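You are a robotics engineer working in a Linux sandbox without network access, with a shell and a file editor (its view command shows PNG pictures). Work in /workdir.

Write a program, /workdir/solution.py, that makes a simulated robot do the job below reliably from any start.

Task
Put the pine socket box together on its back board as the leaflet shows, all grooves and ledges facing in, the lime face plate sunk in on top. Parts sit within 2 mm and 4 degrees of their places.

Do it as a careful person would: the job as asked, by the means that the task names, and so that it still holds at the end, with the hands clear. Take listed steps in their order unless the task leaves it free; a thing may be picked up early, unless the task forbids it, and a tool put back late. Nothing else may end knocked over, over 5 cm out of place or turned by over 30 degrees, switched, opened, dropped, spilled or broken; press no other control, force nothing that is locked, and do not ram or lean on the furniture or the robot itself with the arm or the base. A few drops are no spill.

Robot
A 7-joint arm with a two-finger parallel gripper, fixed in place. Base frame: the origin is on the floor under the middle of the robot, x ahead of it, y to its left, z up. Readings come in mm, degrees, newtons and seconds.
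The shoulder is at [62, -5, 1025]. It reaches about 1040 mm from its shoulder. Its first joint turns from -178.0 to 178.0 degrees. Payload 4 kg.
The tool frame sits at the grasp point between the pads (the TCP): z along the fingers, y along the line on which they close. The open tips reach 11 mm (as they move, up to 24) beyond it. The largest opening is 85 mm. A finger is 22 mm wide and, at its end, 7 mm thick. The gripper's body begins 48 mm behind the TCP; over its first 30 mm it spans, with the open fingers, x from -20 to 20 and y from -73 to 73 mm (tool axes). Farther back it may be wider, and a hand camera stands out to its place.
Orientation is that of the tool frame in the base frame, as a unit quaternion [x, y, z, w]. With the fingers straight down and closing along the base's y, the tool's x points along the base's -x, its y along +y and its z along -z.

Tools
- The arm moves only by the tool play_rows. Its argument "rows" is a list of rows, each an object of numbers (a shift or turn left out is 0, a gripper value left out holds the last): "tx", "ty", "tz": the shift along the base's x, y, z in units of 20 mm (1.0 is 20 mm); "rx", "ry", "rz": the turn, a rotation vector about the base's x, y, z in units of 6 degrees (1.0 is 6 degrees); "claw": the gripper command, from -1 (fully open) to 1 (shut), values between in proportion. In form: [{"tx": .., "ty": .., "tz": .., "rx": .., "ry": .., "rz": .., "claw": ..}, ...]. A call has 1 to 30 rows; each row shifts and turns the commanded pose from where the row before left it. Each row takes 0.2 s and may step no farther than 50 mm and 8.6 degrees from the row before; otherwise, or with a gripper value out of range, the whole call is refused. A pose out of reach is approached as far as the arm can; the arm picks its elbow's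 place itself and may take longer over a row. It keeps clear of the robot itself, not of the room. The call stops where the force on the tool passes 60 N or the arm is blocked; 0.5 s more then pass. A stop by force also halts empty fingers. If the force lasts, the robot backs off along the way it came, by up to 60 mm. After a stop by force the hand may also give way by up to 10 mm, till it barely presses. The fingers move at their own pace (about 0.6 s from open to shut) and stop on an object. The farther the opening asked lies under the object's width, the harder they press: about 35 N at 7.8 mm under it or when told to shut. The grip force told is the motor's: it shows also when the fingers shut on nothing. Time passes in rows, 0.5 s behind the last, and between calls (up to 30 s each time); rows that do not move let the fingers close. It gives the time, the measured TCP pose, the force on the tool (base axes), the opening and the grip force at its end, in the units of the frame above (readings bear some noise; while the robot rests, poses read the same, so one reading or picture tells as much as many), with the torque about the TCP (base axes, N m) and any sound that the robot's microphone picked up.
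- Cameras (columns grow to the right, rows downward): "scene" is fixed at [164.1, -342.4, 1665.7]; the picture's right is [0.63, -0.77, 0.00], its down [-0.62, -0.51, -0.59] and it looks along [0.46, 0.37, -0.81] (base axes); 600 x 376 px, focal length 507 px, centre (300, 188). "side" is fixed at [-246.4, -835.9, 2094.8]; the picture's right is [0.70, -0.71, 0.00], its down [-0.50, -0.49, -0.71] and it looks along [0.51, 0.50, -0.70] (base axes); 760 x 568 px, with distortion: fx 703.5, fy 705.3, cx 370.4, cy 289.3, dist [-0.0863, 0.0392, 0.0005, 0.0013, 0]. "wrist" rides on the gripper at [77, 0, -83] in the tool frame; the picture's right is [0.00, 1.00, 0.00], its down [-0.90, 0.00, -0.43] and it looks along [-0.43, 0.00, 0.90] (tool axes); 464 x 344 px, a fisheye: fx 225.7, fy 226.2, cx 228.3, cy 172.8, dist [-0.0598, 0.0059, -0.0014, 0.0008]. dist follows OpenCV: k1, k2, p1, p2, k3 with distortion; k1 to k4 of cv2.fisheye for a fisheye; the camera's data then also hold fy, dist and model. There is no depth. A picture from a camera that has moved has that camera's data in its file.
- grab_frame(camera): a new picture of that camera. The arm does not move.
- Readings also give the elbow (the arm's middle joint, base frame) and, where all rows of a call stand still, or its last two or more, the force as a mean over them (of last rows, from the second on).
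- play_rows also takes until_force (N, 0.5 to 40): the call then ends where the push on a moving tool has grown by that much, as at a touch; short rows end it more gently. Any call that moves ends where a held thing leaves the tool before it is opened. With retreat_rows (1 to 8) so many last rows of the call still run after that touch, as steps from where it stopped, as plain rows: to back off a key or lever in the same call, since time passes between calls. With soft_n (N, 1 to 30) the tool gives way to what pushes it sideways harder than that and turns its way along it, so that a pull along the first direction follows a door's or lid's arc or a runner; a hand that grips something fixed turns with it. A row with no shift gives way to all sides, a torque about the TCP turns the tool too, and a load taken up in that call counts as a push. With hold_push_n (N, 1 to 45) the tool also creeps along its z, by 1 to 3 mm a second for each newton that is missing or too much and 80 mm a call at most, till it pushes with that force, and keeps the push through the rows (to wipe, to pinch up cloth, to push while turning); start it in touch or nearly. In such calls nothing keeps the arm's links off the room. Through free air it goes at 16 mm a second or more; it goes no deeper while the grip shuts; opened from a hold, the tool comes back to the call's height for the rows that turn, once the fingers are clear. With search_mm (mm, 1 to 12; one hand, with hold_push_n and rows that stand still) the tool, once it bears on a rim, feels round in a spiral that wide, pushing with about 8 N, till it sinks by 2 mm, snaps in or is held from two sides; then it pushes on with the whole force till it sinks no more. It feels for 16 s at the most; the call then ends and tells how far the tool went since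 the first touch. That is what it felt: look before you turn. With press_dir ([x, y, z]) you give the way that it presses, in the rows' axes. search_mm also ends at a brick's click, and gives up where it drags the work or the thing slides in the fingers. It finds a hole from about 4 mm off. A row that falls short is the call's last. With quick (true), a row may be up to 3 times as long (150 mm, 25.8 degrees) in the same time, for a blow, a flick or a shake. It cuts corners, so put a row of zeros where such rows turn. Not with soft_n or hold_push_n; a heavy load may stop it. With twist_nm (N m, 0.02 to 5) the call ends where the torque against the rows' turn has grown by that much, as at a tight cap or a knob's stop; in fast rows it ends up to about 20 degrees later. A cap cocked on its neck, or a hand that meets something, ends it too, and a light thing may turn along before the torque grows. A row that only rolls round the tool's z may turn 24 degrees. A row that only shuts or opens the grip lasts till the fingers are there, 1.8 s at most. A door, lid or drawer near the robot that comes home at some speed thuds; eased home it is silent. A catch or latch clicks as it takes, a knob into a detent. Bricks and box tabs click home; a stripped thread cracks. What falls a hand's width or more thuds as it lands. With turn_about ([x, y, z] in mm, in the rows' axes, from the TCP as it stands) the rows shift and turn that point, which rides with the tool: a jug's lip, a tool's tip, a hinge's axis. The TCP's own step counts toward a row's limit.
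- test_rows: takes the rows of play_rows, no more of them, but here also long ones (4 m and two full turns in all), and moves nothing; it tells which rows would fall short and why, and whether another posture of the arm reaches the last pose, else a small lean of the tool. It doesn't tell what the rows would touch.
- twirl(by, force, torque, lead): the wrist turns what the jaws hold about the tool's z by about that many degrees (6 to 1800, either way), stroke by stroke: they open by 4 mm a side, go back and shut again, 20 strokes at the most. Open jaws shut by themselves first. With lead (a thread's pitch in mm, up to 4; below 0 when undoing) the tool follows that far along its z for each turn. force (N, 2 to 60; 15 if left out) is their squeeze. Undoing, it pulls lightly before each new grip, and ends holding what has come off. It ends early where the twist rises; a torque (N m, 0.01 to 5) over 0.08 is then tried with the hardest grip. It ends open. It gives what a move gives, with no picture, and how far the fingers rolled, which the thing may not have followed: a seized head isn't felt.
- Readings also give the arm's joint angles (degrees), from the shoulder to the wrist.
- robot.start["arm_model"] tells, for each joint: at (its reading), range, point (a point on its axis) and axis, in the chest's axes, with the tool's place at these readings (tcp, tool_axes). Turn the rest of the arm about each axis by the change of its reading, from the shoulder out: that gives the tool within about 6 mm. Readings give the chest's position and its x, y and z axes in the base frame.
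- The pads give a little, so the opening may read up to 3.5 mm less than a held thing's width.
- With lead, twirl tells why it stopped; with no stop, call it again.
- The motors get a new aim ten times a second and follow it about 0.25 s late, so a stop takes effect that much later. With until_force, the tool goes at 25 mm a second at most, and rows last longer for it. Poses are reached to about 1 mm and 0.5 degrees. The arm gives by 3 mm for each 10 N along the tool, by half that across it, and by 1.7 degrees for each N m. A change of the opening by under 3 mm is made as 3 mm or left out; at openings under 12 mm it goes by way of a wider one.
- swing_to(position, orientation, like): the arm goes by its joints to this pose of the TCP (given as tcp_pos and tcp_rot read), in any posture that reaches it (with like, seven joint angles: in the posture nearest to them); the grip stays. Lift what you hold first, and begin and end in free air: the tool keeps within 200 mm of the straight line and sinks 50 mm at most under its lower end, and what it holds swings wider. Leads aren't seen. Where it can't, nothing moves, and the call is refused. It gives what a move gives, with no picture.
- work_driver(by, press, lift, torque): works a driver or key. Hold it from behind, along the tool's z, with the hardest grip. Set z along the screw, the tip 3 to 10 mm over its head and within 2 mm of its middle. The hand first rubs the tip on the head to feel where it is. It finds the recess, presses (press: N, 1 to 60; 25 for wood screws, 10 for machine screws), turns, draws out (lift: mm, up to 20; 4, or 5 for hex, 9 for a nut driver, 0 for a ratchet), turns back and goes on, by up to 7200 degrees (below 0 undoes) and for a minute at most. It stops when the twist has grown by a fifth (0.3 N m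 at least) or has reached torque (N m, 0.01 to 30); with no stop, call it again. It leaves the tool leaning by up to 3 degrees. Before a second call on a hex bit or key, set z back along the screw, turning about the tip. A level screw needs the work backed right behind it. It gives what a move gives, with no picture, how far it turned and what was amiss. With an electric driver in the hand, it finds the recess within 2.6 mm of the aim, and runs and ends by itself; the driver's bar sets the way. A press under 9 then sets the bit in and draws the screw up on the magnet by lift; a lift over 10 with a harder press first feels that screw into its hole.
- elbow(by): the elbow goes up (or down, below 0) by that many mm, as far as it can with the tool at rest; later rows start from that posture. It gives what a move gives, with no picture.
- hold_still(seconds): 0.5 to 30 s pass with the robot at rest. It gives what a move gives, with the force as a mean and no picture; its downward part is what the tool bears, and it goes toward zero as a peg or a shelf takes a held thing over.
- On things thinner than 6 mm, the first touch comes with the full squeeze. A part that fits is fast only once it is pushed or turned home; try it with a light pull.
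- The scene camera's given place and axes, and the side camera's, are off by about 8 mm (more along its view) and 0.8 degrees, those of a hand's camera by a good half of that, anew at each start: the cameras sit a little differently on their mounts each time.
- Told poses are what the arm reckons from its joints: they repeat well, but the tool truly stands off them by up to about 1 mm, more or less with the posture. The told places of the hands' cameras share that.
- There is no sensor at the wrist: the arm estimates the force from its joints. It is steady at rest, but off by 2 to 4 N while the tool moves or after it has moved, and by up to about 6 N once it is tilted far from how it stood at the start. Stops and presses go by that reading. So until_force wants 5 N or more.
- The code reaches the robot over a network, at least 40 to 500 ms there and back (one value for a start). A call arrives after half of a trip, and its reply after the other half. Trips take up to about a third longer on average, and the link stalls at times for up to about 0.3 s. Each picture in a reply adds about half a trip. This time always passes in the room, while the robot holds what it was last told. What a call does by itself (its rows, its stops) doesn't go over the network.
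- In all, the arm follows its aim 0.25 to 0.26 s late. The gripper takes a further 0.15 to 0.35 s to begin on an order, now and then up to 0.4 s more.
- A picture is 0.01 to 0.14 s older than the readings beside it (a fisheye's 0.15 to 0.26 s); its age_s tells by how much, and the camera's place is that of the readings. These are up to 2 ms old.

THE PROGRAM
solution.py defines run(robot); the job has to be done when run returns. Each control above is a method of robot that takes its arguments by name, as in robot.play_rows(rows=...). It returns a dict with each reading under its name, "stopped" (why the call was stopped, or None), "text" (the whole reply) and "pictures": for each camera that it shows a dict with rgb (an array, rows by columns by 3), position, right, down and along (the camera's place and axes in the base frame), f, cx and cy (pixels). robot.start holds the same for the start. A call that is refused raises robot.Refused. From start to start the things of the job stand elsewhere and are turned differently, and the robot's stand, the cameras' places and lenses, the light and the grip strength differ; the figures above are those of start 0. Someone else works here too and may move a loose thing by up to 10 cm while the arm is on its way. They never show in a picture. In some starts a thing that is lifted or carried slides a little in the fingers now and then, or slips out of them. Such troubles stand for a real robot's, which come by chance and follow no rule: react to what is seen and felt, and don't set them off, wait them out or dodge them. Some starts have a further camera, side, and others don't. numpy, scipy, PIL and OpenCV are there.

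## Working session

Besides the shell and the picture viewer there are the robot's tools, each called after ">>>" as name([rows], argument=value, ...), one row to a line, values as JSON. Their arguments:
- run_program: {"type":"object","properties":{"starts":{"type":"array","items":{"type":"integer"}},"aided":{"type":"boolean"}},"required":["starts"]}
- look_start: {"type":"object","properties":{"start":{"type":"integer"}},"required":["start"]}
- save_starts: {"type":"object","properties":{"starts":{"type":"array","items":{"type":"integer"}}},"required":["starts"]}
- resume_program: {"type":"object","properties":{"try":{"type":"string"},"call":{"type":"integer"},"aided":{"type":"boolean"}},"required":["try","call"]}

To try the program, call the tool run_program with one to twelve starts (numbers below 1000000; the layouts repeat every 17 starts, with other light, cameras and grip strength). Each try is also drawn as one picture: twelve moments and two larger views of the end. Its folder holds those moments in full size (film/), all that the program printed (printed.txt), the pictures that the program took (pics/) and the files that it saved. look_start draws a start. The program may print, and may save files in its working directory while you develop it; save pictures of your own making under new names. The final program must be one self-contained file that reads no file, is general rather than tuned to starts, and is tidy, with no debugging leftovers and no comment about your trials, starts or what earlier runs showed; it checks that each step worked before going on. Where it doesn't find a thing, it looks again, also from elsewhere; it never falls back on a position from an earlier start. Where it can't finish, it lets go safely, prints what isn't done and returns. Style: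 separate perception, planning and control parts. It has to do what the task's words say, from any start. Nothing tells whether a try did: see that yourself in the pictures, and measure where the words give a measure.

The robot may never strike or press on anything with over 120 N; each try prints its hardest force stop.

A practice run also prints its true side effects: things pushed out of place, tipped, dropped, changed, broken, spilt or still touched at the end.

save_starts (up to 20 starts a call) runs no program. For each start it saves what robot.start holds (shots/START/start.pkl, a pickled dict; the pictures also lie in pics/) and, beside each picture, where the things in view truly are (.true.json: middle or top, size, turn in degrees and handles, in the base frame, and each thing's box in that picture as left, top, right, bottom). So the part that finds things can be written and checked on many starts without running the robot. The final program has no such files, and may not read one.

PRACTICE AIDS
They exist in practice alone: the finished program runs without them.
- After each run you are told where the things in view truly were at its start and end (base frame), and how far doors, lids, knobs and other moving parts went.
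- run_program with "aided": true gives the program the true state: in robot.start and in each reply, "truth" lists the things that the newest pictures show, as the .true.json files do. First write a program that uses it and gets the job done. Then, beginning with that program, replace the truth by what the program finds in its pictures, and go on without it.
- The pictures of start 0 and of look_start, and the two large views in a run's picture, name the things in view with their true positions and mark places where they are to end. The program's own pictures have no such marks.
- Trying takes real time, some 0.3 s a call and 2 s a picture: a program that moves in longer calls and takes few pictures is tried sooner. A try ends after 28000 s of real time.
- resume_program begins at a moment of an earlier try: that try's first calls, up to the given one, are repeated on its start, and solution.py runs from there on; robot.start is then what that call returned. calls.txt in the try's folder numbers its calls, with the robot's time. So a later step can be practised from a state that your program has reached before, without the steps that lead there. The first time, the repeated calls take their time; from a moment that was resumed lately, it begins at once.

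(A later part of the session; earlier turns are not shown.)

```bash
cd /workdir; cat src/f_job.py
```

```text
# ======================================================================
# Control: looking round
# ======================================================================

LIKELY = 0.5       # the likeness from which a thing counts as seen
PATIENCE = 3600.0  # seconds after which the job is given up
SURVEY_ARCS = ((520, 15, (44, 22, 0, -22, -44)), (580, 10, (-60, -35, -10, 10, 35, 60)))
CALIBRATION_LOOKS = (((40, -20, 170), 90), ((-20, -50, 190), 135), ((-60, 0, 150), 180),
                     ((20, 50, 155), 180), ((40, 20, 155), 270), ((-30, 40, 190), 240))
SWEEPS = ((-40, 0), (-130, 70), (0, -70))
KIT = {BLOCKS: 1, PLATES: 1, SIDES: 2, ENDS: 2}


class Scout:
    """Takes the hand and its camera about, and keeps the scene up to date."""

    def __init__(self, robot):
        self.scene = Scene()
        self.planner = Planner(robot.start, self.scene)
        self.arm = Arm(robot, self.planner)
        self.held, self.grip = None, None

    # ---- going and looking

    def check_grip(self):
        thing = self.held
        if thing and self.arm.gap < self.grip.width - 4:
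            thing.put(thing.pose)
            thing.lost, self.held = True, None
            raise Setback(f"the {thing.kind.name} has left the fingers")

    def go(self, goal, gap=None):
        """Go to a pose in free air, round whatever is in the way."""
        arm = self.arm
        for _ in range(2):
            arm.right_itself()
            path = self.planner.route(arm.aim, goal, max(arm.gap, gap or 0), self.held)
            if path is None:
                raise Setback("there is no free way for the hand")
            stop = arm.travel(path, gap)
            self.check_grip()
            if not stop or stop == "out of reach" and norm(untwist(inv(goal) @ arm.pose)) < 15:
                return
            if not arm.turned_over:
                break
        raise Setback(f"the arm was stopped: {stop}")

    def look(self, points, offset, yaw=None):
        """A list of one view of the points from about that offset; empty if the hand can't get there."""
        if self.arm.reading["time_s"] > PATIENCE:
            raise Stuck("the job takes too long")
        yaw = yaw_of(self.arm.aim) if yaw is None else yaw
        T = self.planner.viewpoint(np.reshape(points, (-1, 3)), np.array(offset), yaw, self.arm.gap)
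        if T is not None:
            with suppress(Setback):
                self.go(T)
                return [self.arm.view()]
        return []

    def sweep(self, aside):
        """Views of the whole table, from points shifted that far from its middle line."""
        table, T = self.scene.table
        stations = apply(T, [(0, y, 0) for y in np.linspace(-1, 1, 5) * (table.high[1] - 110)])
        if norm(stations[0] - self.arm.aim[:3, 3]) > norm(stations[-1] - self.arm.aim[:3, 3]):
            stations = stations[::-1]
        return [view for point in stations for view in self.look(point, (*aside, 290), 180)]

    # ---- the first survey

    def survey(self):
        """Find the table, the leaflet, the board and the parts, and calibrate the hand camera on the board."""
        scene, arm = self.scene, self.arm
        arm.get_ready()
        views = []
        for radius, pitch, bearings in SURVEY_ARCS:
            for bearing in bearings:
                station = pose(*self.planner.base, 0, bearing) @ tool_down(radius, 0, SURVEY_HEIGHT, 180)
                arm.travel(self.planner.path(arm.aim, station @ pose(pitch=pitch), 40))
                views.append(arm.view())
            arm.hand_eye.solve()
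            scene.table = find_table(views, table_height(views))
            board = scene.table and find_board(Overview(views, *scene.region), scene.level)
            if board is not None:
                break
        else:
            raise Stuck("the back board was not found")
        scene.board = Thing(None, board)
        scene.leaflet = find_leaflet(Overview(views, *scene.region), scene.level)
        views += self.calibrate_on_board()
        scene.table = find_table(views, scene.board.pose[2, 3] - BOARD_HEIGHT)
        scene.leaflet = find_leaflet(Overview(views, *scene.region), scene.level) or scene.leaflet
        self.take_stock(views)

    def calibrate_on_board(self):
        board, views = self.scene.board, []
        for lift in (0, 25):
            for offset, yaw in CALIBRATION_LOOKS:
                views += self.look(board.pose[:3, 3], offset + lift * UP, yaw)
            fit = calibrate(self.arm.hand_eye, board.pose, views, False)
            board.put(fit.pose)
            if fit.support > 0.75:
                board.put(calibrate(self.arm.hand_eye, at_height(fit.pose, self.feel_board()), views, True).pose)
                return views
        raise Stuck("the back board could not be measured")

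    def feel_board(self):
        """The height of the board's face, felt with the shut fingers."""
        arm, (x, y, z) = self.arm, self.scene.board.pose[:3, 3]
        touch = tool_down(x, y, z + tip_reach(0), 180)
        self.go(shifted(touch, z=60), gap=0)
        arm.move(shifted(touch, z=8), step=6, until_force=10)
        if arm.move(shifted(touch, z=-9), step=1, until_force=6) and abs(arm.pose[2, 3] - touch[2, 3]) < 4:
            z = arm.pose[2, 3] - tip_reach(0)
        arm.rise(50)
        arm.grip(85)
        return z

    def take_stock(self, views):
        """Find every part that is not yet known, looking from further places while some are missing."""
        def missing(kind):
            return KIT[kind] - sum(thing.kind is kind for thing in self.scene.things)

        for aside in SWEEPS:
            views = views + self.sweep(aside)
            for kind in filter(missing, KIT):
                for score, T in self.find(kind, kind.faces[0], views, self.scene.region, missing(kind)):
                    if score > LIKELY:
                        self.scene.enter(Thing(kind, T))
            if not any(map(missing, KIT)):
                return
            views = []

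    # ---- finding things again

    def find(self, kind, face, views, region, count=1, but=()):
        """(likeness, pose) of up to count things of a kind that lie that way up on the table within the region."""
        rest, turns = self.scene.resting(kind, face), HALF_TURNS[1:2] * kind.handed
        return find_things(kind, rest, views, region, self.scene.bodies(but), count, turns)[:count]

    def spot(self, thing, views, radius):
        """Look for a loose thing in the views, round where it was and the same way up. Returns whether it is there."""
        kind, middle, face = thing.kind, thing.pose[:2, 3], face_of(thing.pose)
        score, T = best_fit(kind, thing.pose, views, self.scene.bodies(but=[thing]), span=3.0)
        if face is not None and kind is not DOWELS and thing.pose[2, 3] < self.scene.resting(kind, face)[2, 3] + 2:
            radius += kind.shape.high.max()
            for rival, at in self.find(kind, face, views, (middle - radius, middle + radius), but=[thing]):
                if rival > score + 0.03:
                    score, T = rival, nearest_alike(at, thing.pose)
        if score > LIKELY:
            thing.put(T)
        return score > LIKELY

    def leads(self, thing):
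        """Points on the table where a lost thing may be: where it was, then where sweeps of the table suggest it."""
        kind = thing.kind
        yield thing.pose[:2, 3]
        for aside in SWEEPS[:2]:
            views = self.sweep(aside)
            matches = [match for face in FACES[:3] for match in self.find(kind, face, views, self.scene.region, 2)]
            for _, T in sorted(matches, key=lambda match: -match[0])[:2]:
                yield T[:2, 3]

    def seek(self, thing):
        """Find a thing that is not where it was, however it lies, by views from all round."""
        kind, scene = thing.kind, self.scene
        offset = (90, 0, 125 + kind.shape.size[0] / 3)
        thing.lost = True
        self.arm.grip(85)
        for point in self.leads(thing):
            views = []
            for first, needed in ((45, 0.65), (0, 0.55)):
                middle = np.r_[point, scene.level]
                for bearing in range(first, 360, 90):
                    views += self.look(middle + 15 * UP, apply(pose(yaw=bearing), offset))
                for other in scene.neighbours(kind, point):
                    other.lost = not self.spot(other, views, 10)
                merit, T = find_fallen(kind, views, scene.bodies([thing]) + [scene.table], middle, 140,
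                                       scene.sockets(thing))
                if merit > needed and (len(views) > 4 or norm(T[:2, 3] - point) < 50):
                    thing.lost = thing.inspected = False
                    return thing.put(T if kind.handed else nearest_alike(T, thing.pose))
                point = T[:2, 3] if merit > 0.35 else point
        raise Stuck(f"the {kind.name} was not found again")

    def inspect(self, thing):
        """Look at a part from both of its sides, to tell which way its grooves and ledge face."""
        kind = thing.kind
        for _ in range(3 * (kind.handed and not thing.inspected)):
            ends = apply(thing.pose, kind.shape.corners)
            across = unit(np.cross(UP, thing.pose[:3, np.argmin(abs(thing.pose[2, :2]) - [0.5, 0])]))
            views = [view for side in (1, -1) for view in self.look(ends, 80 * side * across + 165 * UP)]
            if self.spot(thing, views, 30):
                thing.inspected = True
                return thing.put(best_fit(kind, thing.pose, views, self.scene.bodies([thing]), HALF_TURNS[1:], 2.0)[1])
            self.seek(thing)

    def track_box(self, views, but=()):
        """Follow the board, which has some play in its jig, by all that shows of the box."""
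        board, others = self.scene.board, [(t.kind.shape, t.pose) for t in but]
        fit = fit_pose(self.scene.box(but), board.pose, views, (1, 1, 0.3, 0.05, 0.05, 1), others)
        if fit.support > LIKELY:
            board.put(at_height(fit.pose, board.pose[2, 3]))

    def in_seat(self, thing, views):
        """Whether the views show a mounted part in its seat and the right way round, and its pose in them."""
        kind, others = thing.kind, self.scene.bodies(but=[thing])
        matches = []
        for turn, span, lead in ((pose(), None, 0.0), (pose(), (4, 4, 6, 0, 0, 0), 0.1),
                                 (pose(yaw=180), None, 0.05))[:2 + kind.handed]:
            fit = fit_pose(kind.shape, thing.pose @ turn, views, (1.5,) * 6, others, span)
            matches.append((likeness(kind, fit, views, others) - lead, fit.pose))
        score, T = max(matches, key=lambda match: match[0])
        off = untwist(inv(thing.pose) @ T)
        return bool(score > 0.4 and norm(off[:3]) < 2 and norm(off[3:]) < 4), T

    def check(self, thing, views=()):
        """Check a mounted part. If further views don't show it in its seat either, it counts as loose again."""
        views, points = list(views), apply(thing.pose, thing.kind.shape.corners)
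        inward = self.scene.board.pose[:3, 3] - thing.pose[:3, 3]
        for offsets in (((-50, 0, 160),), ((-70, 60, 130), (40, -50, 150))):
            if views and thing.kind is DOWELS and self.in_seat(thing, views)[0]:
                return
            views += [view for offset in offsets for view in self.look(points, 0.8 * inward + offset, 180)]
            self.track_box(views, but=[thing])
            seated, T = self.in_seat(thing, views)
            if seated:
                return
        thing.put(T)
        thing.lost = True


# ======================================================================
# Control: handling the parts
# ======================================================================

PROBES = [(0, 0), (0, 0)] + [(radius * np.cos(2.4 * k), radius * np.sin(2.4 * k))
                             for k, radius in enumerate(np.linspace(0.8, 2.0, 14))]


class Job(Scout):
    """Mounts the parts one by one, checks each and recovers from setbacks."""

    # ---- taking and letting go

    def measure_hold(self, view):
        """Find how the held part sits between the pads: about where it was, or lower if it has slid.

        One view can't tell how far away a dowel is, so it is taken to have moved either sideways or down.
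        """
        thing = self.held
        self.check_grip()
        shape, T, others = thing.kind.shape, view.tool @ thing.local, self.scene.bodies(but=[thing])
        closing, upward = np.round(abs(thing.local[1, :3])), abs(T[2, :3])
        sigma = np.r_[np.where(closing, 0.5, 1.5), np.where(closing, 2, 0.7)]
        span = np.r_[(2 + 6 * upward) * (1 - closing), 9 * closing]
        near_sigma = far_sigma = sigma
        if thing.kind is DOWELS and not self.grip.low:
            near_sigma, far_sigma = sigma * [1, 1, 0.02, 0.1, 0.1, 0.1], sigma * [0.02, 1, 2, 0.1, 0.1, 0.1]
            span = np.r_[0, 0, 8, 0, 0, 0]
        near = fit_pose(shape, T, [view], near_sigma, others)
        far = fit_pose(shape, shifted(T, z=-6), [view], far_sigma, others, span)
        doubt = 0.1 * max(0, norm((near.pose - T)[:2, 3]) - 0.8)
        fit = far if far.support > near.support + 0.08 - doubt else near
        if fit.support > 0.4:
            thing.put(inv(view.tool) @ fit.pose, self.arm)

    def felt_at(self, z):
        """Correct the held part's height by a touch. It shifts along the line of sight, which pictures can't judge."""
        thing, sight = self.held, (self.held.local[:3, 3] - HAND_CAMERA) * [1, 0, 1]
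        shift = sight * (z - thing.pose[2, 3]) / min(self.arm.pose[2, :3] @ sight, -0.6 * norm(sight))
        thing.put(inv(self.arm.pose) @ at_height(self.arm.pose @ shifted(thing.local, *shift), z), self.arm)

    def approach(self, thing, goal):
        """Bring the open fingers just over a part, following it if it has been moved. Returns the transfer."""
        landmark = thing.carrier or thing
        distances = [Planner.HOVER, 28]
        for _ in range(10):
            plan = self.planner.toward(thing, goal, self.arm.aim)
            if plan is None:
                self.drag(thing)
                raise Setback(f"the {thing.kind.name} had no room for the fingers")
            if not distances:
                return plan
            before = landmark.pose
            self.go(plan.before(distances.pop(0)), plan.grip.opening)
            if not self.spot(landmark, [self.arm.view()], 30):
                self.seek(landmark)
            if norm(untwist(inv(before) @ landmark.pose)[:5 if landmark.kind is DOWELS else 6]) > 8:
                distances = [Planner.HOVER, 28]
                thing.inspected = False
                self.inspect(thing)
        raise Setback(f"the {thing.kind.name} does not stay where it is seen")

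    def touch(self, T, depth, force):
        """Come down with the shut fingers to a pose, and on by that depth or till they press with that force."""
        self.go(shifted(T, z=40), gap=0)
        if not self.arm.move(shifted(T, z=6), step=4, until_force=8):
            self.arm.move(shifted(T, z=-depth), step=1.5, until_force=force)

    def drag(self, thing):
        """Slide a thing, with the fingertips on top of it, to where it has more room."""
        arm, plan = self.arm, self.planner.dragging(thing)
        if plan is None:
            raise Stuck(f"the {thing.kind.name} can't be taken from where it is")
        T, shift = plan
        self.touch(T, 8, 6)
        arm.move(shifted(arm.aim, *shift), step=3, hold_push_n=7, press_dir=[0, 0, -1])
        thing.put(shifted(thing.pose, *shift))
        thing.lost = True

    def pick(self, plan):
        arm, thing, name = self.arm, plan.thing, plan.thing.kind.name
        self.go(plan.before(28), plan.grip.opening)
        if arm.move(plan.before(4), step=5, until_force=8):
            raise Setback(f"the fingers met something on their way to the {name}")
        if plan.grip.low:
            arm.home_in(plan.before(2.5))
            arm.move(plan.before(-3), step=0.7, until_force=5)
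            arm.ease()
        else:
            arm.home_in(plan.pick)
        arm.grip(0)
        if abs(arm.gap - plan.grip.width) > 3:
            arm.grip(plan.grip.opening)
            thing.misses += 1
            thing.lost = thing.misses > 1
            raise Setback(f"the fingers missed the {name}")
        hold = inv(plan.grip.tool)
        hold[[0, 2], 3] = (inv(arm.pose) @ thing.pose)[[0, 2], 3]
        self.held, self.grip = thing, plan.grip
        thing.put(hold, arm)
        for step in (3, 7):
            arm.rise(14, step)
            self.check_grip()
        self.measure_hold(arm.view())

    def release(self):
        """Take the load off the fingers, open them and rise."""
        arm, thing = self.arm, self.held
        arm.ease()
        thing.put(thing.pose)
        self.held = None
        arm.grip(arm.gap + LET_GO)
        arm.rise(30)

    def tool_for(self, goal, height=0.0):
        """The tool's pose that has the held part that high over the goal."""
        return shifted(goal @ inv(self.held.local), z=height)

    def height_over(self, goal):
        return self.held.pose[2, 3] - goal[2, 3]

    def lower(self, goal, force=6):
        """Lower the held part till it bears on something. Returns how high over the goal it is then."""
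        drop = self.height_over(goal) + 7
        self.arm.move(shifted(self.arm.aim, z=-drop), step=max(1.5, drop / 28), until_force=force)
        self.check_grip()
        return self.height_over(goal)

    def set_down(self, goal):
        for height in (25, 8):
            self.go(self.tool_for(goal, height))
            self.measure_hold(self.arm.view())
        self.arm.move(self.tool_for(goal, 6))
        thing = self.held
        self.lower(goal)
        self.felt_at(goal[2, 3])
        self.release()
        thing.put(thing.kind.shape.resting(levelled(thing.pose), self.scene.level))
        thing.inspected = False
        back = self.planner.pulled_in(self.arm.aim @ pose(z=-50))
        if self.planner.clearance([back], self.arm.gap, self.scene.obstacles()) > 8:
            self.arm.move(back, step=10)

    # ---- putting a part in

    def enter_straight(self, goal):
        """Lower the held part. Returns whether it has gone in; then it must not be lifted, for it may bind."""
        arm, entry = self.arm, self.held.kind.entry
        arm.home_in(self.tool_for(goal, entry + 3))
        touches = 0
        while self.height_over(goal) > entry - 4.5:
            if touches == 2:
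                self.felt_at(goal[2, 3] + entry)
                return False
            touches += bool(arm.move(shifted(arm.aim, z=-8), step=0.8, until_force=5 + 2 * touches))
            self.check_grip()
        for force in (6, 10, 16):
            if self.lower(goal, force) < 2.5:
                break
        return True

    def enter_tilted(self, goal):
        """Work the plate into its recess. Returns whether it has sunk in."""
        arm = self.arm
        stages = [self.tool_for(goal @ T) for T in corner_first(PLATE)]
        arm.move(shifted(stages[0], z=3), step=3)
        arm.home_in(stages[0])
        arm.play([between(a, b, t) for a, b in zip(stages, stages[1:]) for t in (1 / 3, 2 / 3, 1, 1)], until_force=10)
        self.check_grip()
        return self.lower(goal) < 1.6 and tilt_of(self.held.pose) < 1.5

    def line_up(self, seat, height):
        """Hold the part that high over the box, and measure both."""
        self.go(self.tool_for(self.scene.board.pose @ seat, self.held.kind.entry + height))
        view = self.arm.view()
        self.measure_hold(view)
        self.track_box([view], but=[self.held])

    def insert(self, seat):
        """Bring the held part into its seat, given in the board's frame; where it meets a rim, try a little aside."""
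        kind = self.held.kind
        enter = self.enter_tilted if kind is PLATES else self.enter_straight
        self.line_up(seat, 25)
        for x, y in PROBES:
            self.line_up(seat, 9)
            goal = self.scene.board.pose @ seat @ pose(x, y)
            if enter(goal):
                return
            self.arm.rise(kind.entry + 9 - self.height_over(goal), step=2)
        raise Setback(f"the {kind.name} does not go in")

    def press_home(self, thing, seat):
        """Push a part that has entered a seat all the way in, with the shut fingers."""
        arm, kind = self.arm, thing.kind
        height = (thing.pose - self.scene.board.pose @ kind.seats[seat])[2, 3]
        plan = self.planner.pressing(thing) if height > 0.8 else None
        if plan is not None:
            self.touch(plan, height + 8, 18)
            arm.rise(45)
            arm.grip(85)
        thing.presses += 1
        thing.put(kind.seats[seat], self.scene.board, seat)
        self.check(thing)

    # ---- the steps of the job

    def mount(self, kind):
        """Take one part of a kind to its seat, with new grips on the way if need be, and check it there."""
        scene = self.scene
        if not scene.loose(kind):
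            self.take_stock([])
        if not scene.loose(kind):
            raise Stuck(f"a {kind.name} is missing")
        while scene.lost():
            thing = scene.lost()[0]
            self.seek(thing)
            if scene.seat_entered(thing) is not None and thing.presses < 2:
                return self.press_home(thing, scene.seat_entered(thing))
        for thing in scene.loose(kind):
            self.inspect(thing)
        thing, seat = self.planner.next_mount(kind, self.arm.aim)
        for _ in range(6):
            plan = self.approach(thing, scene.board.pose @ kind.seats[seat])
            local = inv(scene.board.pose) @ plan.goal
            self.pick(plan)
            if plan.final:
                self.insert(local)
                self.release()
                thing.put(kind.seats[seat], scene.board, seat)
                self.go(self.planner.pulled_in(shifted(self.arm.aim, z=35)))
                return self.check(thing, [self.arm.view()])
            self.set_down(plan.goal)
            self.inspect(thing)
        raise Setback(f"the {kind.name} could not be turned for its seat")

    def free_hand(self):
        """After a setback: put down what is still held, and rise clear."""
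        arm, thing = self.arm, self.held
        if thing:
            arm.rise(35, step=4)
            self.check_grip()
            goal = self.planner.parking(thing)
            if goal is not None:
                self.set_down(goal)
            else:
                self.lower(thing.kind.shape.resting(thing.pose, self.scene.level))
                self.release()
        arm.rise(max(self.scene.level + 130 - arm.pose[2, 3], 5), step=6)

    def assemble(self):
        self.survey()
        scene, shaken = self.scene, False
        for _ in range(24):
            try:
                if shaken:
                    self.free_hand()
                    shaken = False
                kind = next(filter(scene.empty_seats, STEPS), None)
                if kind is None:
                    return self.go(self.planner.pulled_in(shifted(self.arm.aim, z=60)))
                self.mount(kind)
            except Setback as trouble:
                print(f"Trying again: {trouble}.")
                shaken = True
        raise Stuck("there were too many setbacks")

    def give_up(self):
        if self.scene.board is not None:
            for _ in range(3):
                with suppress(Setback):
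                    return self.free_hand()
        self.arm.grip(85)


def run(robot):
    job = Job(robot)
    try:
        job.assemble()
    except (Stuck, Setback, robot.Refused) as trouble:
        job.give_up()
        left = [f"{len(job.scene.empty_seats(kind))} x {kind.name}" for kind in STEPS if job.scene.empty_seats(kind)]
        print(f"Not finished: {trouble}. Not mounted: {', '.join(left) or 'nothing'}.")
```

```bash
cd /workdir; cat src/a_geometry.py src/e_arm.py
```

```text
"""Put the pine socket box together: dowels, long sides, end pieces, face plate.

Lengths are in mm, angles in degrees, forces in N. Poses are 4 x 4 matrices.
The file has four parts: geometry, perception, planning and control.
"""
import itertools
from contextlib import suppress
from dataclasses import dataclass, field
from functools import cached_property

import cv2
import numpy as np
from numpy.linalg import inv, norm
from scipy import ndimage
from scipy.optimize import linear_sum_assignment
from scipy.spatial.transform import Rotation

# ======================================================================
# Geometry: poses, and the shapes of the kit and of the hand
# ======================================================================

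UP = np.array([0.0, 0.0, 1.0])


def pose(x=0.0, y=0.0, z=0.0, yaw=0.0, pitch=0.0, roll=0.0):
    T = np.eye(4)
    T[:3, :3] = Rotation.from_euler("ZYX", [yaw, pitch, roll], degrees=True).as_matrix()
    T[:3, 3] = x, y, z
    return T


def twist(v):
    """The pose of a shift v[:3] and a rotation vector v[3:]."""
    T = np.eye(4)
    T[:3, :3] = cv2.Rodrigues(np.radians(np.array(v[3:6], float)))[0]
    T[:3, 3] = v[:3]
    return T


def untwist(T):
    return np.r_[T[:3, 3], Rotation.from_matrix(T[:3, :3]).as_rotvec(degrees=True)]


def between(a, b, share):
    """The pose that share of the way from a to b."""
    return a @ twist(share * untwist(inv(a) @ b))


def apply(T, points):
    return np.asarray(points, float) @ T[:3, :3].T + T[:3, 3]


def shifted(T, x=0.0, y=0.0, z=0.0):
    """T moved along the base axes."""
    return pose(x, y, z) @ T


def at_height(T, z):
    return shifted(T, z=z - T[2, 3])


def yaw_of(T):
    return np.degrees(np.arctan2(-T[0, 1], T[1, 1]))


def tilt_of(T):
    return np.degrees(np.arccos(np.clip(abs(T[2, 2]), 0, 1)))


def wrap(angle):
    return (angle + 180) % 360 - 180


def unit(v):
    return v / np.maximum(norm(v, axis=-1, keepdims=True), 1e-9)


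def tool_down(x, y, z, yaw):
    """Fingers straight down; at yaw 0 the hand camera is on the -x side."""
    return pose(x, y, z, yaw) @ pose(pitch=180)


# The six ways up of a box, and the half turns that leave a box where it is.
FACES = [pose(), pose(roll=90), pose(pitch=90), pose(roll=-90), pose(pitch=-90), pose(roll=180)]
HALF_TURNS = [pose(), pose(yaw=180), pose(pitch=180), pose(roll=180)]


def face_of(T, tolerance=0.5):
    """Which way up a thing lies, or None if it leans."""
    face = max(FACES, key=lambda option: option[2, :3] @ T[2, :3])
    return face if face[2, :3] @ T[2, :3] > np.cos(np.radians(tolerance)) else None


def levelled(T):
    """The pose turned, about its origin, by the least that makes it lie on one of its faces."""
    up = T[:3, :3] @ face_of(T, 90)[2, :3]
    return T @ twist(np.r_[0, 0, 0, unit(np.cross(up, UP)) @ T[:3, :3] * np.degrees(np.arccos(min(up[2], 1)))])


def nearest_alike(T, other):
    """Of the half turns of a box at T, the one that is turned least from the other pose."""
    return min((T @ turn for turn in HALF_TURNS), key=lambda option: norm(untwist(inv(other) @ option)[3:]))


def turned(boxes, T):
    """Boxes (x0, x1, y0, y1, z0, z1) moved by a pose that turns by right angles only."""
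    ends = np.stack([apply(T, boxes[:, 0::2]), apply(T, boxes[:, 1::2])], -1)
    return np.sort(ends, -1).reshape(-1, 6)


def grown(boxes, margin):
    return np.asarray(boxes, float) + np.tile([-margin, margin], 3)


class Solids:
    """Oriented boxes, made from pairs of (boxes, pose)."""

    def __init__(self, pairs):
        self.centres = np.vstack([apply(T, (b[:, 0::2] + b[:, 1::2]) / 2) for b, T in pairs])
        self.halves = np.vstack([(b[:, 1::2] - b[:, 0::2]) / 2 for b, _ in pairs])
        self.axes = np.vstack([np.tile(T[:3, :3].T, (len(b), 1, 1)) for b, T in pairs])

    @property
    def tops(self):
        return self.centres[:, 2] + (abs(self.axes[:, :, 2]) * self.halves).sum(1)

    def gaps_to(self, other):
        """The gap to each box of the other set, by separating axes; it is negative where they overlap."""
        i, j = np.indices((len(self.centres), len(other.centres))).reshape(2, -1)
        mine, theirs = self.axes[i], other.axes[j]
        crossed = np.cross(mine[:, :, None], theirs[:, None]).reshape(-1, 9, 3)
        crossed = np.where(norm(crossed, axis=2, keepdims=True) > 1e-3, unit(crossed), mine[:, :1])
        axes = np.concatenate([mine, theirs, crossed], 1)
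        apart = abs(axes @ (other.centres[j] - self.centres[i])[..., None])
        for frame, half in ((mine, self.halves[i]), (theirs, other.halves[j])):
            apart = apart - abs(axes @ frame.transpose(0, 2, 1)) @ half[..., None]
        return apart.max(1).reshape(len(self.centres), -1).min(0)

    def gap_to(self, other):
        return float(self.gaps_to(other).min())


def crossings(boxes, origins, rays):
    """How far along each ray it enters and leaves each of some boxes (x0, x1, y0, y1, z0, z1)."""
    rays = np.where(np.abs(rays) < 1e-8, 1e-8, rays)[:, None]
    low, high = ((boxes[:, side::2] - origins[:, None]) / rays for side in (0, 1))
    return np.minimum(low, high).max(2), np.maximum(low, high).min(2)


def hidden_by(boxes, eye, points):
    """Which points a set of boxes hides from the eye."""
    enter, leave = crossings(boxes, points, unit(eye - points))
    return (np.minimum(leave, norm(eye - points, axis=1)[:, None]) > np.maximum(enter, 0.3) + 1e-6).any(1)


def along_segments(segments, step):
    """Evenly spread points on segments, with their directions."""
    points, directions = [], []
    for a, b in segments:
        a, b = np.array(a, float), np.array(b, float)
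        length = norm(b - a)
        count = max(1, int((length - 2) / step))
        for t in (np.arange(count) + 0.5) / count:
            points.append(a + unit(b - a) * (1 + t * (length - 2)))
            directions.append(unit(b - a))
    return np.array(points), np.array(directions)


def circle(x, y, z, radius, count):
    angle = np.arange(count) * 2 * np.pi / count
    spokes = np.c_[np.cos(angle), np.sin(angle), np.zeros(count)]
    return np.array([x, y, z]) + radius * spokes, np.cross(UP, spokes)


class Shape:
    """A rigid thing: boxes that fill it, and points along its visible edges."""

    def __init__(self, name, boxes, points, directions):
        self.name = name
        self.boxes = np.array(boxes, float)
        self.points, self.directions = points, directions
        self.low, self.high = self.boxes[:, 0::2].min(0), self.boxes[:, 1::2].max(0)
        self.size = self.high - self.low
        self.middle = (self.low + self.high) / 2
        self.corners = np.array(list(itertools.product(*zip(self.low, self.high))))
        self.hull = np.column_stack([self.low, self.high]).reshape(1, 6)

    @cached_property
    def filling(self):
        """Points spread through the inside."""
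        counts = np.clip(self.size // 5, 2, 24).astype(int)
        ticks = [low + (np.arange(n) + 0.5) / n * size for low, size, n in zip(self.low, self.size, counts)]
        points = np.array(list(itertools.product(*ticks)))[:, None]
        return points[np.all((points >= self.boxes[:, 0::2]) & (points <= self.boxes[:, 1::2]), 2).any(1), 0]

    @cached_property
    def ribs(self):
        """The twelve edges of the hull: points along each, and the numbers of the two faces that meet in it."""
        points, faces = [], []
        for a, b in itertools.combinations(self.corners, 2):
            if np.count_nonzero(a != b) == 1:
                points.append(np.linspace(0.88 * a + 0.12 * b, 0.12 * a + 0.88 * b, 4))
                faces.append([axis + 3 * (a[axis] == self.high[axis]) for axis in np.flatnonzero(a == b)])
        return np.array(points), np.array(faces)

    def resting(self, face, z):
        """The pose face, raised or lowered till the shape touches a top at height z."""
        return shifted(face, z=z - apply(face, self.corners)[:, 2].min())

    def outline(self, eye):
        seen = ~hidden_by(self.boxes, eye, self.points)
        return self.points[seen], self.directions[seen]


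class Peg(Shape):
    """A round pin with chamfered ends; its outline depends on the viewpoint."""

    def __init__(self, name, radius, length, chamfer):
        super().__init__(name, [[-radius, radius, -radius, radius, -length / 2, length / 2]], None, None)
        self.boxes = self.boxes * [0.68, 0.68, 0.68, 0.68, 1, 1]
        self.radius, self.half, self.chamfer = radius, length / 2, chamfer

    def outline(self, eye):
        toward = unit(eye * [1, 1, 0])
        flank = np.cross(UP, toward) * self.radius
        reach = UP * (self.half - self.chamfer)
        pieces = [along_segments([(s * flank - reach, s * flank + reach) for s in (1, -1)], 1.5)]
        for end in (1, -1):
            points, directions = circle(0, 0, end * (self.half - self.chamfer / 2),
                                        self.radius - self.chamfer / 2, 20)
            keep = (points @ toward > 0) | (end * eye[2] > self.half)
            pieces.append((points[keep], directions[keep]))
        return tuple(np.concatenate(p) for p in zip(*pieces))


class Group(Shape):
    """Several shapes, as (shape, pose) at right angles to each other, taken as one rigid thing."""

    def __init__(self, name, members):
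        super().__init__(name, np.vstack([turned(shape.boxes, T) for shape, T in members]), None, None)
        self.members = members

    def outline(self, eye):
        pieces = [(shape.outline(apply(inv(T), eye)), T) for shape, T in self.members]
        points = np.vstack([apply(T, p) for (p, _), T in pieces])
        directions = np.vstack([d @ T[:3, :3].T for (_, d), T in pieces])
        seen = ~hidden_by(self.boxes, eye, points)
        return points[seen], directions[seen]


def carved(name, size, cuts=(), step=3.0, marks=()):
    """A block about its middle, less some box-shaped cuts; marks are further edges on it."""
    whole = np.outer(size, [-0.5, 0.5]).ravel()
    limits = np.array([whole, *cuts], float)
    grid = [np.unique(limits[:, 2 * a:2 * a + 2]) for a in range(3)]
    centres = np.stack(np.meshgrid(*[(g[1:] + g[:-1]) / 2 for g in grid], indexing="ij"), -1)
    solid = np.ones(centres.shape[:3], bool)
    for cut in limits[1:]:
        solid &= ~np.all((centres > cut[0::2]) & (centres < cut[1::2]), -1)
    boxes = [np.concatenate([grid[a][cell[a]:cell[a] + 2] for a in range(3)]) for cell in np.argwhere(solid)]
    segments = []
    for a, b, c in ((0, 1, 2), (1, 0, 2), (2, 0, 1)):
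        cells = np.pad(solid, 1).astype(int).transpose(a, b, c)[1:-1]
        around = cells[:, 1:, 1:] + cells[:, :-1, 1:] + cells[:, 1:, :-1] + cells[:, :-1, :-1]
        for i, j, k in np.argwhere(around % 2 == 1):
            segment = np.zeros((2, 3))
            segment[:, a], segment[:, b], segment[:, c] = grid[a][i:i + 2], grid[b][j], grid[c][k]
            segments.append(segment)
    return Shape(name, boxes, *(np.concatenate(p) for p in zip(along_segments(segments, step), *marks)))


HOLES = [(x, y) for y in (33.0, -33.0) for x in (60.0, -60.0)]


def back_board():
    """The board's top face with its four holes; the origin lies in that face."""
    rim = [(110, 40, 0), (-110, 40, 0), (-110, -40, 0), (110, -40, 0)]
    pieces = [along_segments(zip(rim, rim[1:] + rim[:1]), 3.0)]
    pieces += [circle(x, y, 0, 2.9, 10) for x, y in HOLES]
    return Shape("back board", [[-110, 110, -40, 40, -12, 0]], *(np.concatenate(p) for p in zip(*pieces)))


# Each part is long along its x; grooves and ledges face its -y.
BOARD = back_board()
DOWEL = Peg("dowel", 3.0, 30.0, 0.8)
SIDE = carved("long side", (220, 14, 40), [[85.5, 98.5, -7, -2, -20, 20], [-98.5, -85.5, -7, -2, -20, 20],
                                            [-85.5, 85.5, -7, -3, 17, 20]],
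              marks=[circle(x, 0, -20, 3.2, 10) for x in (60, -60)])
END = carved("end piece", (61, 12, 40), [[-30.5, 30.5, -6, -2, 17, 20]], step=2.0)
PLATE = carved("face plate", (179, 59, 4), [[x - 19, x + 19, -19, 19, -2, 2] for x in (-60, 0, 60)])
BLOCK = carved("dowel block", (160, 36, 12), marks=[circle(x, 0, 6, 3.3, 10) for x in (-60, -20, 20, 60)])
JIG = Group("jig", [(carved("base", (252, 112, 3)), pose(z=-13.5))]
            + [(carved("stop", size, marks=[circle(0, 0, 4.75, 3, 10)]), pose(s * x, s * y, -7.25))
               for size, x, y in (((80, 14, 9.5), 0, 48), ((14, 60, 9.5), 118, 0)) for s in (1, -1)])
PLATE_REST = carved("plate rest", (70, 68, 12), [[-25, 25, -34, -5, -6, 6], [-25, 25, 5, 34, -6, 6],
                                                 [-25, 25, -5, 5, 0, 6]])
LEAFLET = carved("leaflet", (420, 2, 282), step=8.0)
BOARD_HEIGHT = 15.0
LEAFLET_LEAN = 20.0
HAND_CAMERA = np.array([77.0, 0.0, -83.0])


def tip_reach(gap):
    """How far the fingertips reach beyond the TCP at this opening."""
    return 24.3 - 13.0 * (gap / 85.0) ** 2.6


def hand_boxes(gap):
    """Boxes, in the tool frame, that hold the fingers, the gripper, its camera and the wrist."""
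    half, tip, links = gap / 2, tip_reach(gap), 64 + 0.11 * gap
    boxes = [[-20, 20, -48, 48, -78, -48], [-14, 14, -links, links, -95, -48], [-48, 48, -48, 48, -360, -72],
             [20, 102, -25, 25, -125, -62]]
    for width, inner, outer, low in ((11, half, half + 7.5, tip), (14, half + 2, half + 17, tip - 15),
                                     (20, half, half + 17, tip - 37), (14, half, min(half + 34, links), tip - 42),
                                     (14, half, min(half + 45, links), tip - 56)):
        boxes += [[-width, width, inner, outer, -48, low], [-width, width, -outer, -inner, -48, low]]
    return np.array(boxes, float)


def finger_shadow(gap):
    """Boxes, in the tool frame, that cover the hand in its camera's picture."""
    half, tip = gap / 2, tip_reach(gap)
    boxes = [[-45, 26, -90, 90, -150, -44]]
    for width, inner, outer, low in ((12, half - 0.5, half + 9, tip + 1), (16, half + 2, half + 24, tip - 14),
                                     (22, half + 1, half + 60, tip - 40)):
        boxes += [[-width, width, inner, outer, -60, low], [-width, width, -outer, -inner, -60, low]]
    return np.array(boxes, float)




# ======================================================================
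# Control: the arm
# ======================================================================

SURVEY_HEIGHT = 1060.0


class Setback(Exception):
    """A step went wrong; it can be tried again."""


class Stuck(Exception):
    """The job can't be finished."""


class Arm:
    """Moves the tool. Its aim is the pose at which the tool should come to rest after the last order."""

    def __init__(self, robot, planner):
        self.robot, self.planner = robot, planner
        self.reading = robot.start
        self.aim, self.rests = self.pose, 0
        self.hand_eye = HandEye()
        self.hand_eye.pairs.append((self.pose, View(robot.start["pictures"]["wrist"], self.hand_eye, self.gap).told))
        self.hand_eye.solve()

    @property
    def pose(self):
        T = pose(*self.reading["tcp_pos"])
        T[:3, :3] = Rotation.from_quat(self.reading["tcp_rot"]).as_matrix()
        return T

    @property
    def gap(self):
        return self.reading["finger_gap"]

    def rest(self, seconds):
        """Let the tool settle in free air. What it misses its aim by is averaged over the rests at one place."""
        self.reading = self.robot.hold_still(seconds=seconds)
        self.rests = min(self.rests + 1, 4)
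        self.aim = between(self.aim, self.pose, 1 / self.rests)

    def view(self):
        """A picture from the hand camera."""
        self.rest(1.0)
        view = View(self.robot.grab_frame(camera="wrist")["pictures"]["wrist"], self.hand_eye, self.gap)
        self.hand_eye.pairs.append((self.pose, view.told))
        return view

    def play(self, path, gap=None, **options):
        """Run through the poses of a path. Returns why the arm stopped early, or None."""
        for first in range(0, len(path), 30):
            poses = [self.aim] + path[first:first + 30]
            steps = [np.r_[(b - a)[:3, 3] / 20, untwist(b @ inv(a))[3:] / 6] for a, b in zip(poses, poses[1:])]
            rows = [dict(zip(("tx", "ty", "tz", "rx", "ry", "rz"), map(float, step))) for step in steps]
            if gap is not None:
                rows[0]["claw"] = float(np.clip(1 - gap / 42.5, -1, 1))
            self.reading = self.robot.play_rows(rows=rows, **options)
            self.aim = poses[-1]
            if norm(np.sum(steps, 0)) > 3:
                self.rests = 0
            stop = self.reading["stopped"] or ("out of reach" if "out of reach" in self.reading["text"] else None)
            if stop and "on the row's line" in stop:
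                line = [between(a, b, t) for a, b in zip(poses, poses[1:]) for t in np.linspace(0, 1, 12)]
                self.aim = min(line, key=lambda T: norm(untwist(inv(T) @ self.pose)))
            elif stop or "hold_push_n" in options:
                self.aim, self.rests = self.pose, 0
            if stop:
                return stop
        return None

    def travel(self, path, gap=None):
        """Run through a path in free air. The elbow wanders aside as the hand turns, so it is raised on the way."""
        for part in np.array_split(np.arange(len(path)), len(path) // 15 + 1):
            stop = self.play([path[k] for k in part], gap)
            if stop:
                return stop
            if norm(self.reading["elbow"] - self.planner.shoulder - self.planner.elbow(self.pose)) > 55:
                self.reading, self.rests = self.robot.elbow(by=150), 0
        return None

    def move(self, goal, step=20.0, **options):
        """Go straight to the goal."""
        return self.play(self.planner.path(self.aim, goal, step), **options)

    def rise(self, height, step=8.0):
        return self.move(self.planner.pulled_in(shifted(self.aim, z=height)), step)

    def home_in(self, goal):
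        """Come down to a goal in free air, with a rest just before it."""
        self.move(shifted(goal, z=1.5), step=3.0)
        self.rest(0.5)
        self.move(goal)

    def ease(self):
        """Stop bearing down on what the tool has met."""
        self.move(at_height(self.aim, self.pose[2, 3] + 0.3))

    def grip(self, gap):
        self.play([self.aim], gap)

    @property
    def turned_over(self):
        """Whether the upper arm or the wrist is bent the other way than the planner reckons with."""
        return min(self.reading["joint angles"][1], self.reading["joint angles"][5]) < 0

    def get_ready(self):
        """Open the hand and rise; bring the elbow up and the last joint to the middle of its range."""
        self.move(at_height(self.aim, SURVEY_HEIGHT), gap=85)
        start, turn = self.aim, -self.reading["joint angles"][6]
        count = int(abs(turn) / 8) + 1
        self.travel([start @ pose(yaw=-turn * (k + 1) / count) for k in range(count)])
        self.right_itself()

    def right_itself(self):
        """If the arm is turned over, go high up near the robot and swing into the usual posture there."""
        bearing = np.degrees(np.arctan2(*self.planner.wrist(self.aim)[1::-1]))
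        for radius in (380, 340, 440):
            if not self.turned_over:
                return
            self.rise(SURVEY_HEIGHT - self.aim[2, 3], step=30)
            goal = pose(*self.planner.base, 0, bearing) @ tool_down(radius, 0, SURVEY_HEIGHT + 40, 180)
            self.travel(self.planner.path(self.aim, goal, 30))
            with suppress(self.robot.Refused):
                self.reading = self.robot.swing_to(position=goal[:3, 3].tolist(),
                                                   orientation=Rotation.from_matrix(goal[:3, :3]).as_quat().tolist(),
                                                   like=[float(bearing), 10, 0, 90, 0, 80, 0])
                self.aim, self.rests = self.pose, 0
```

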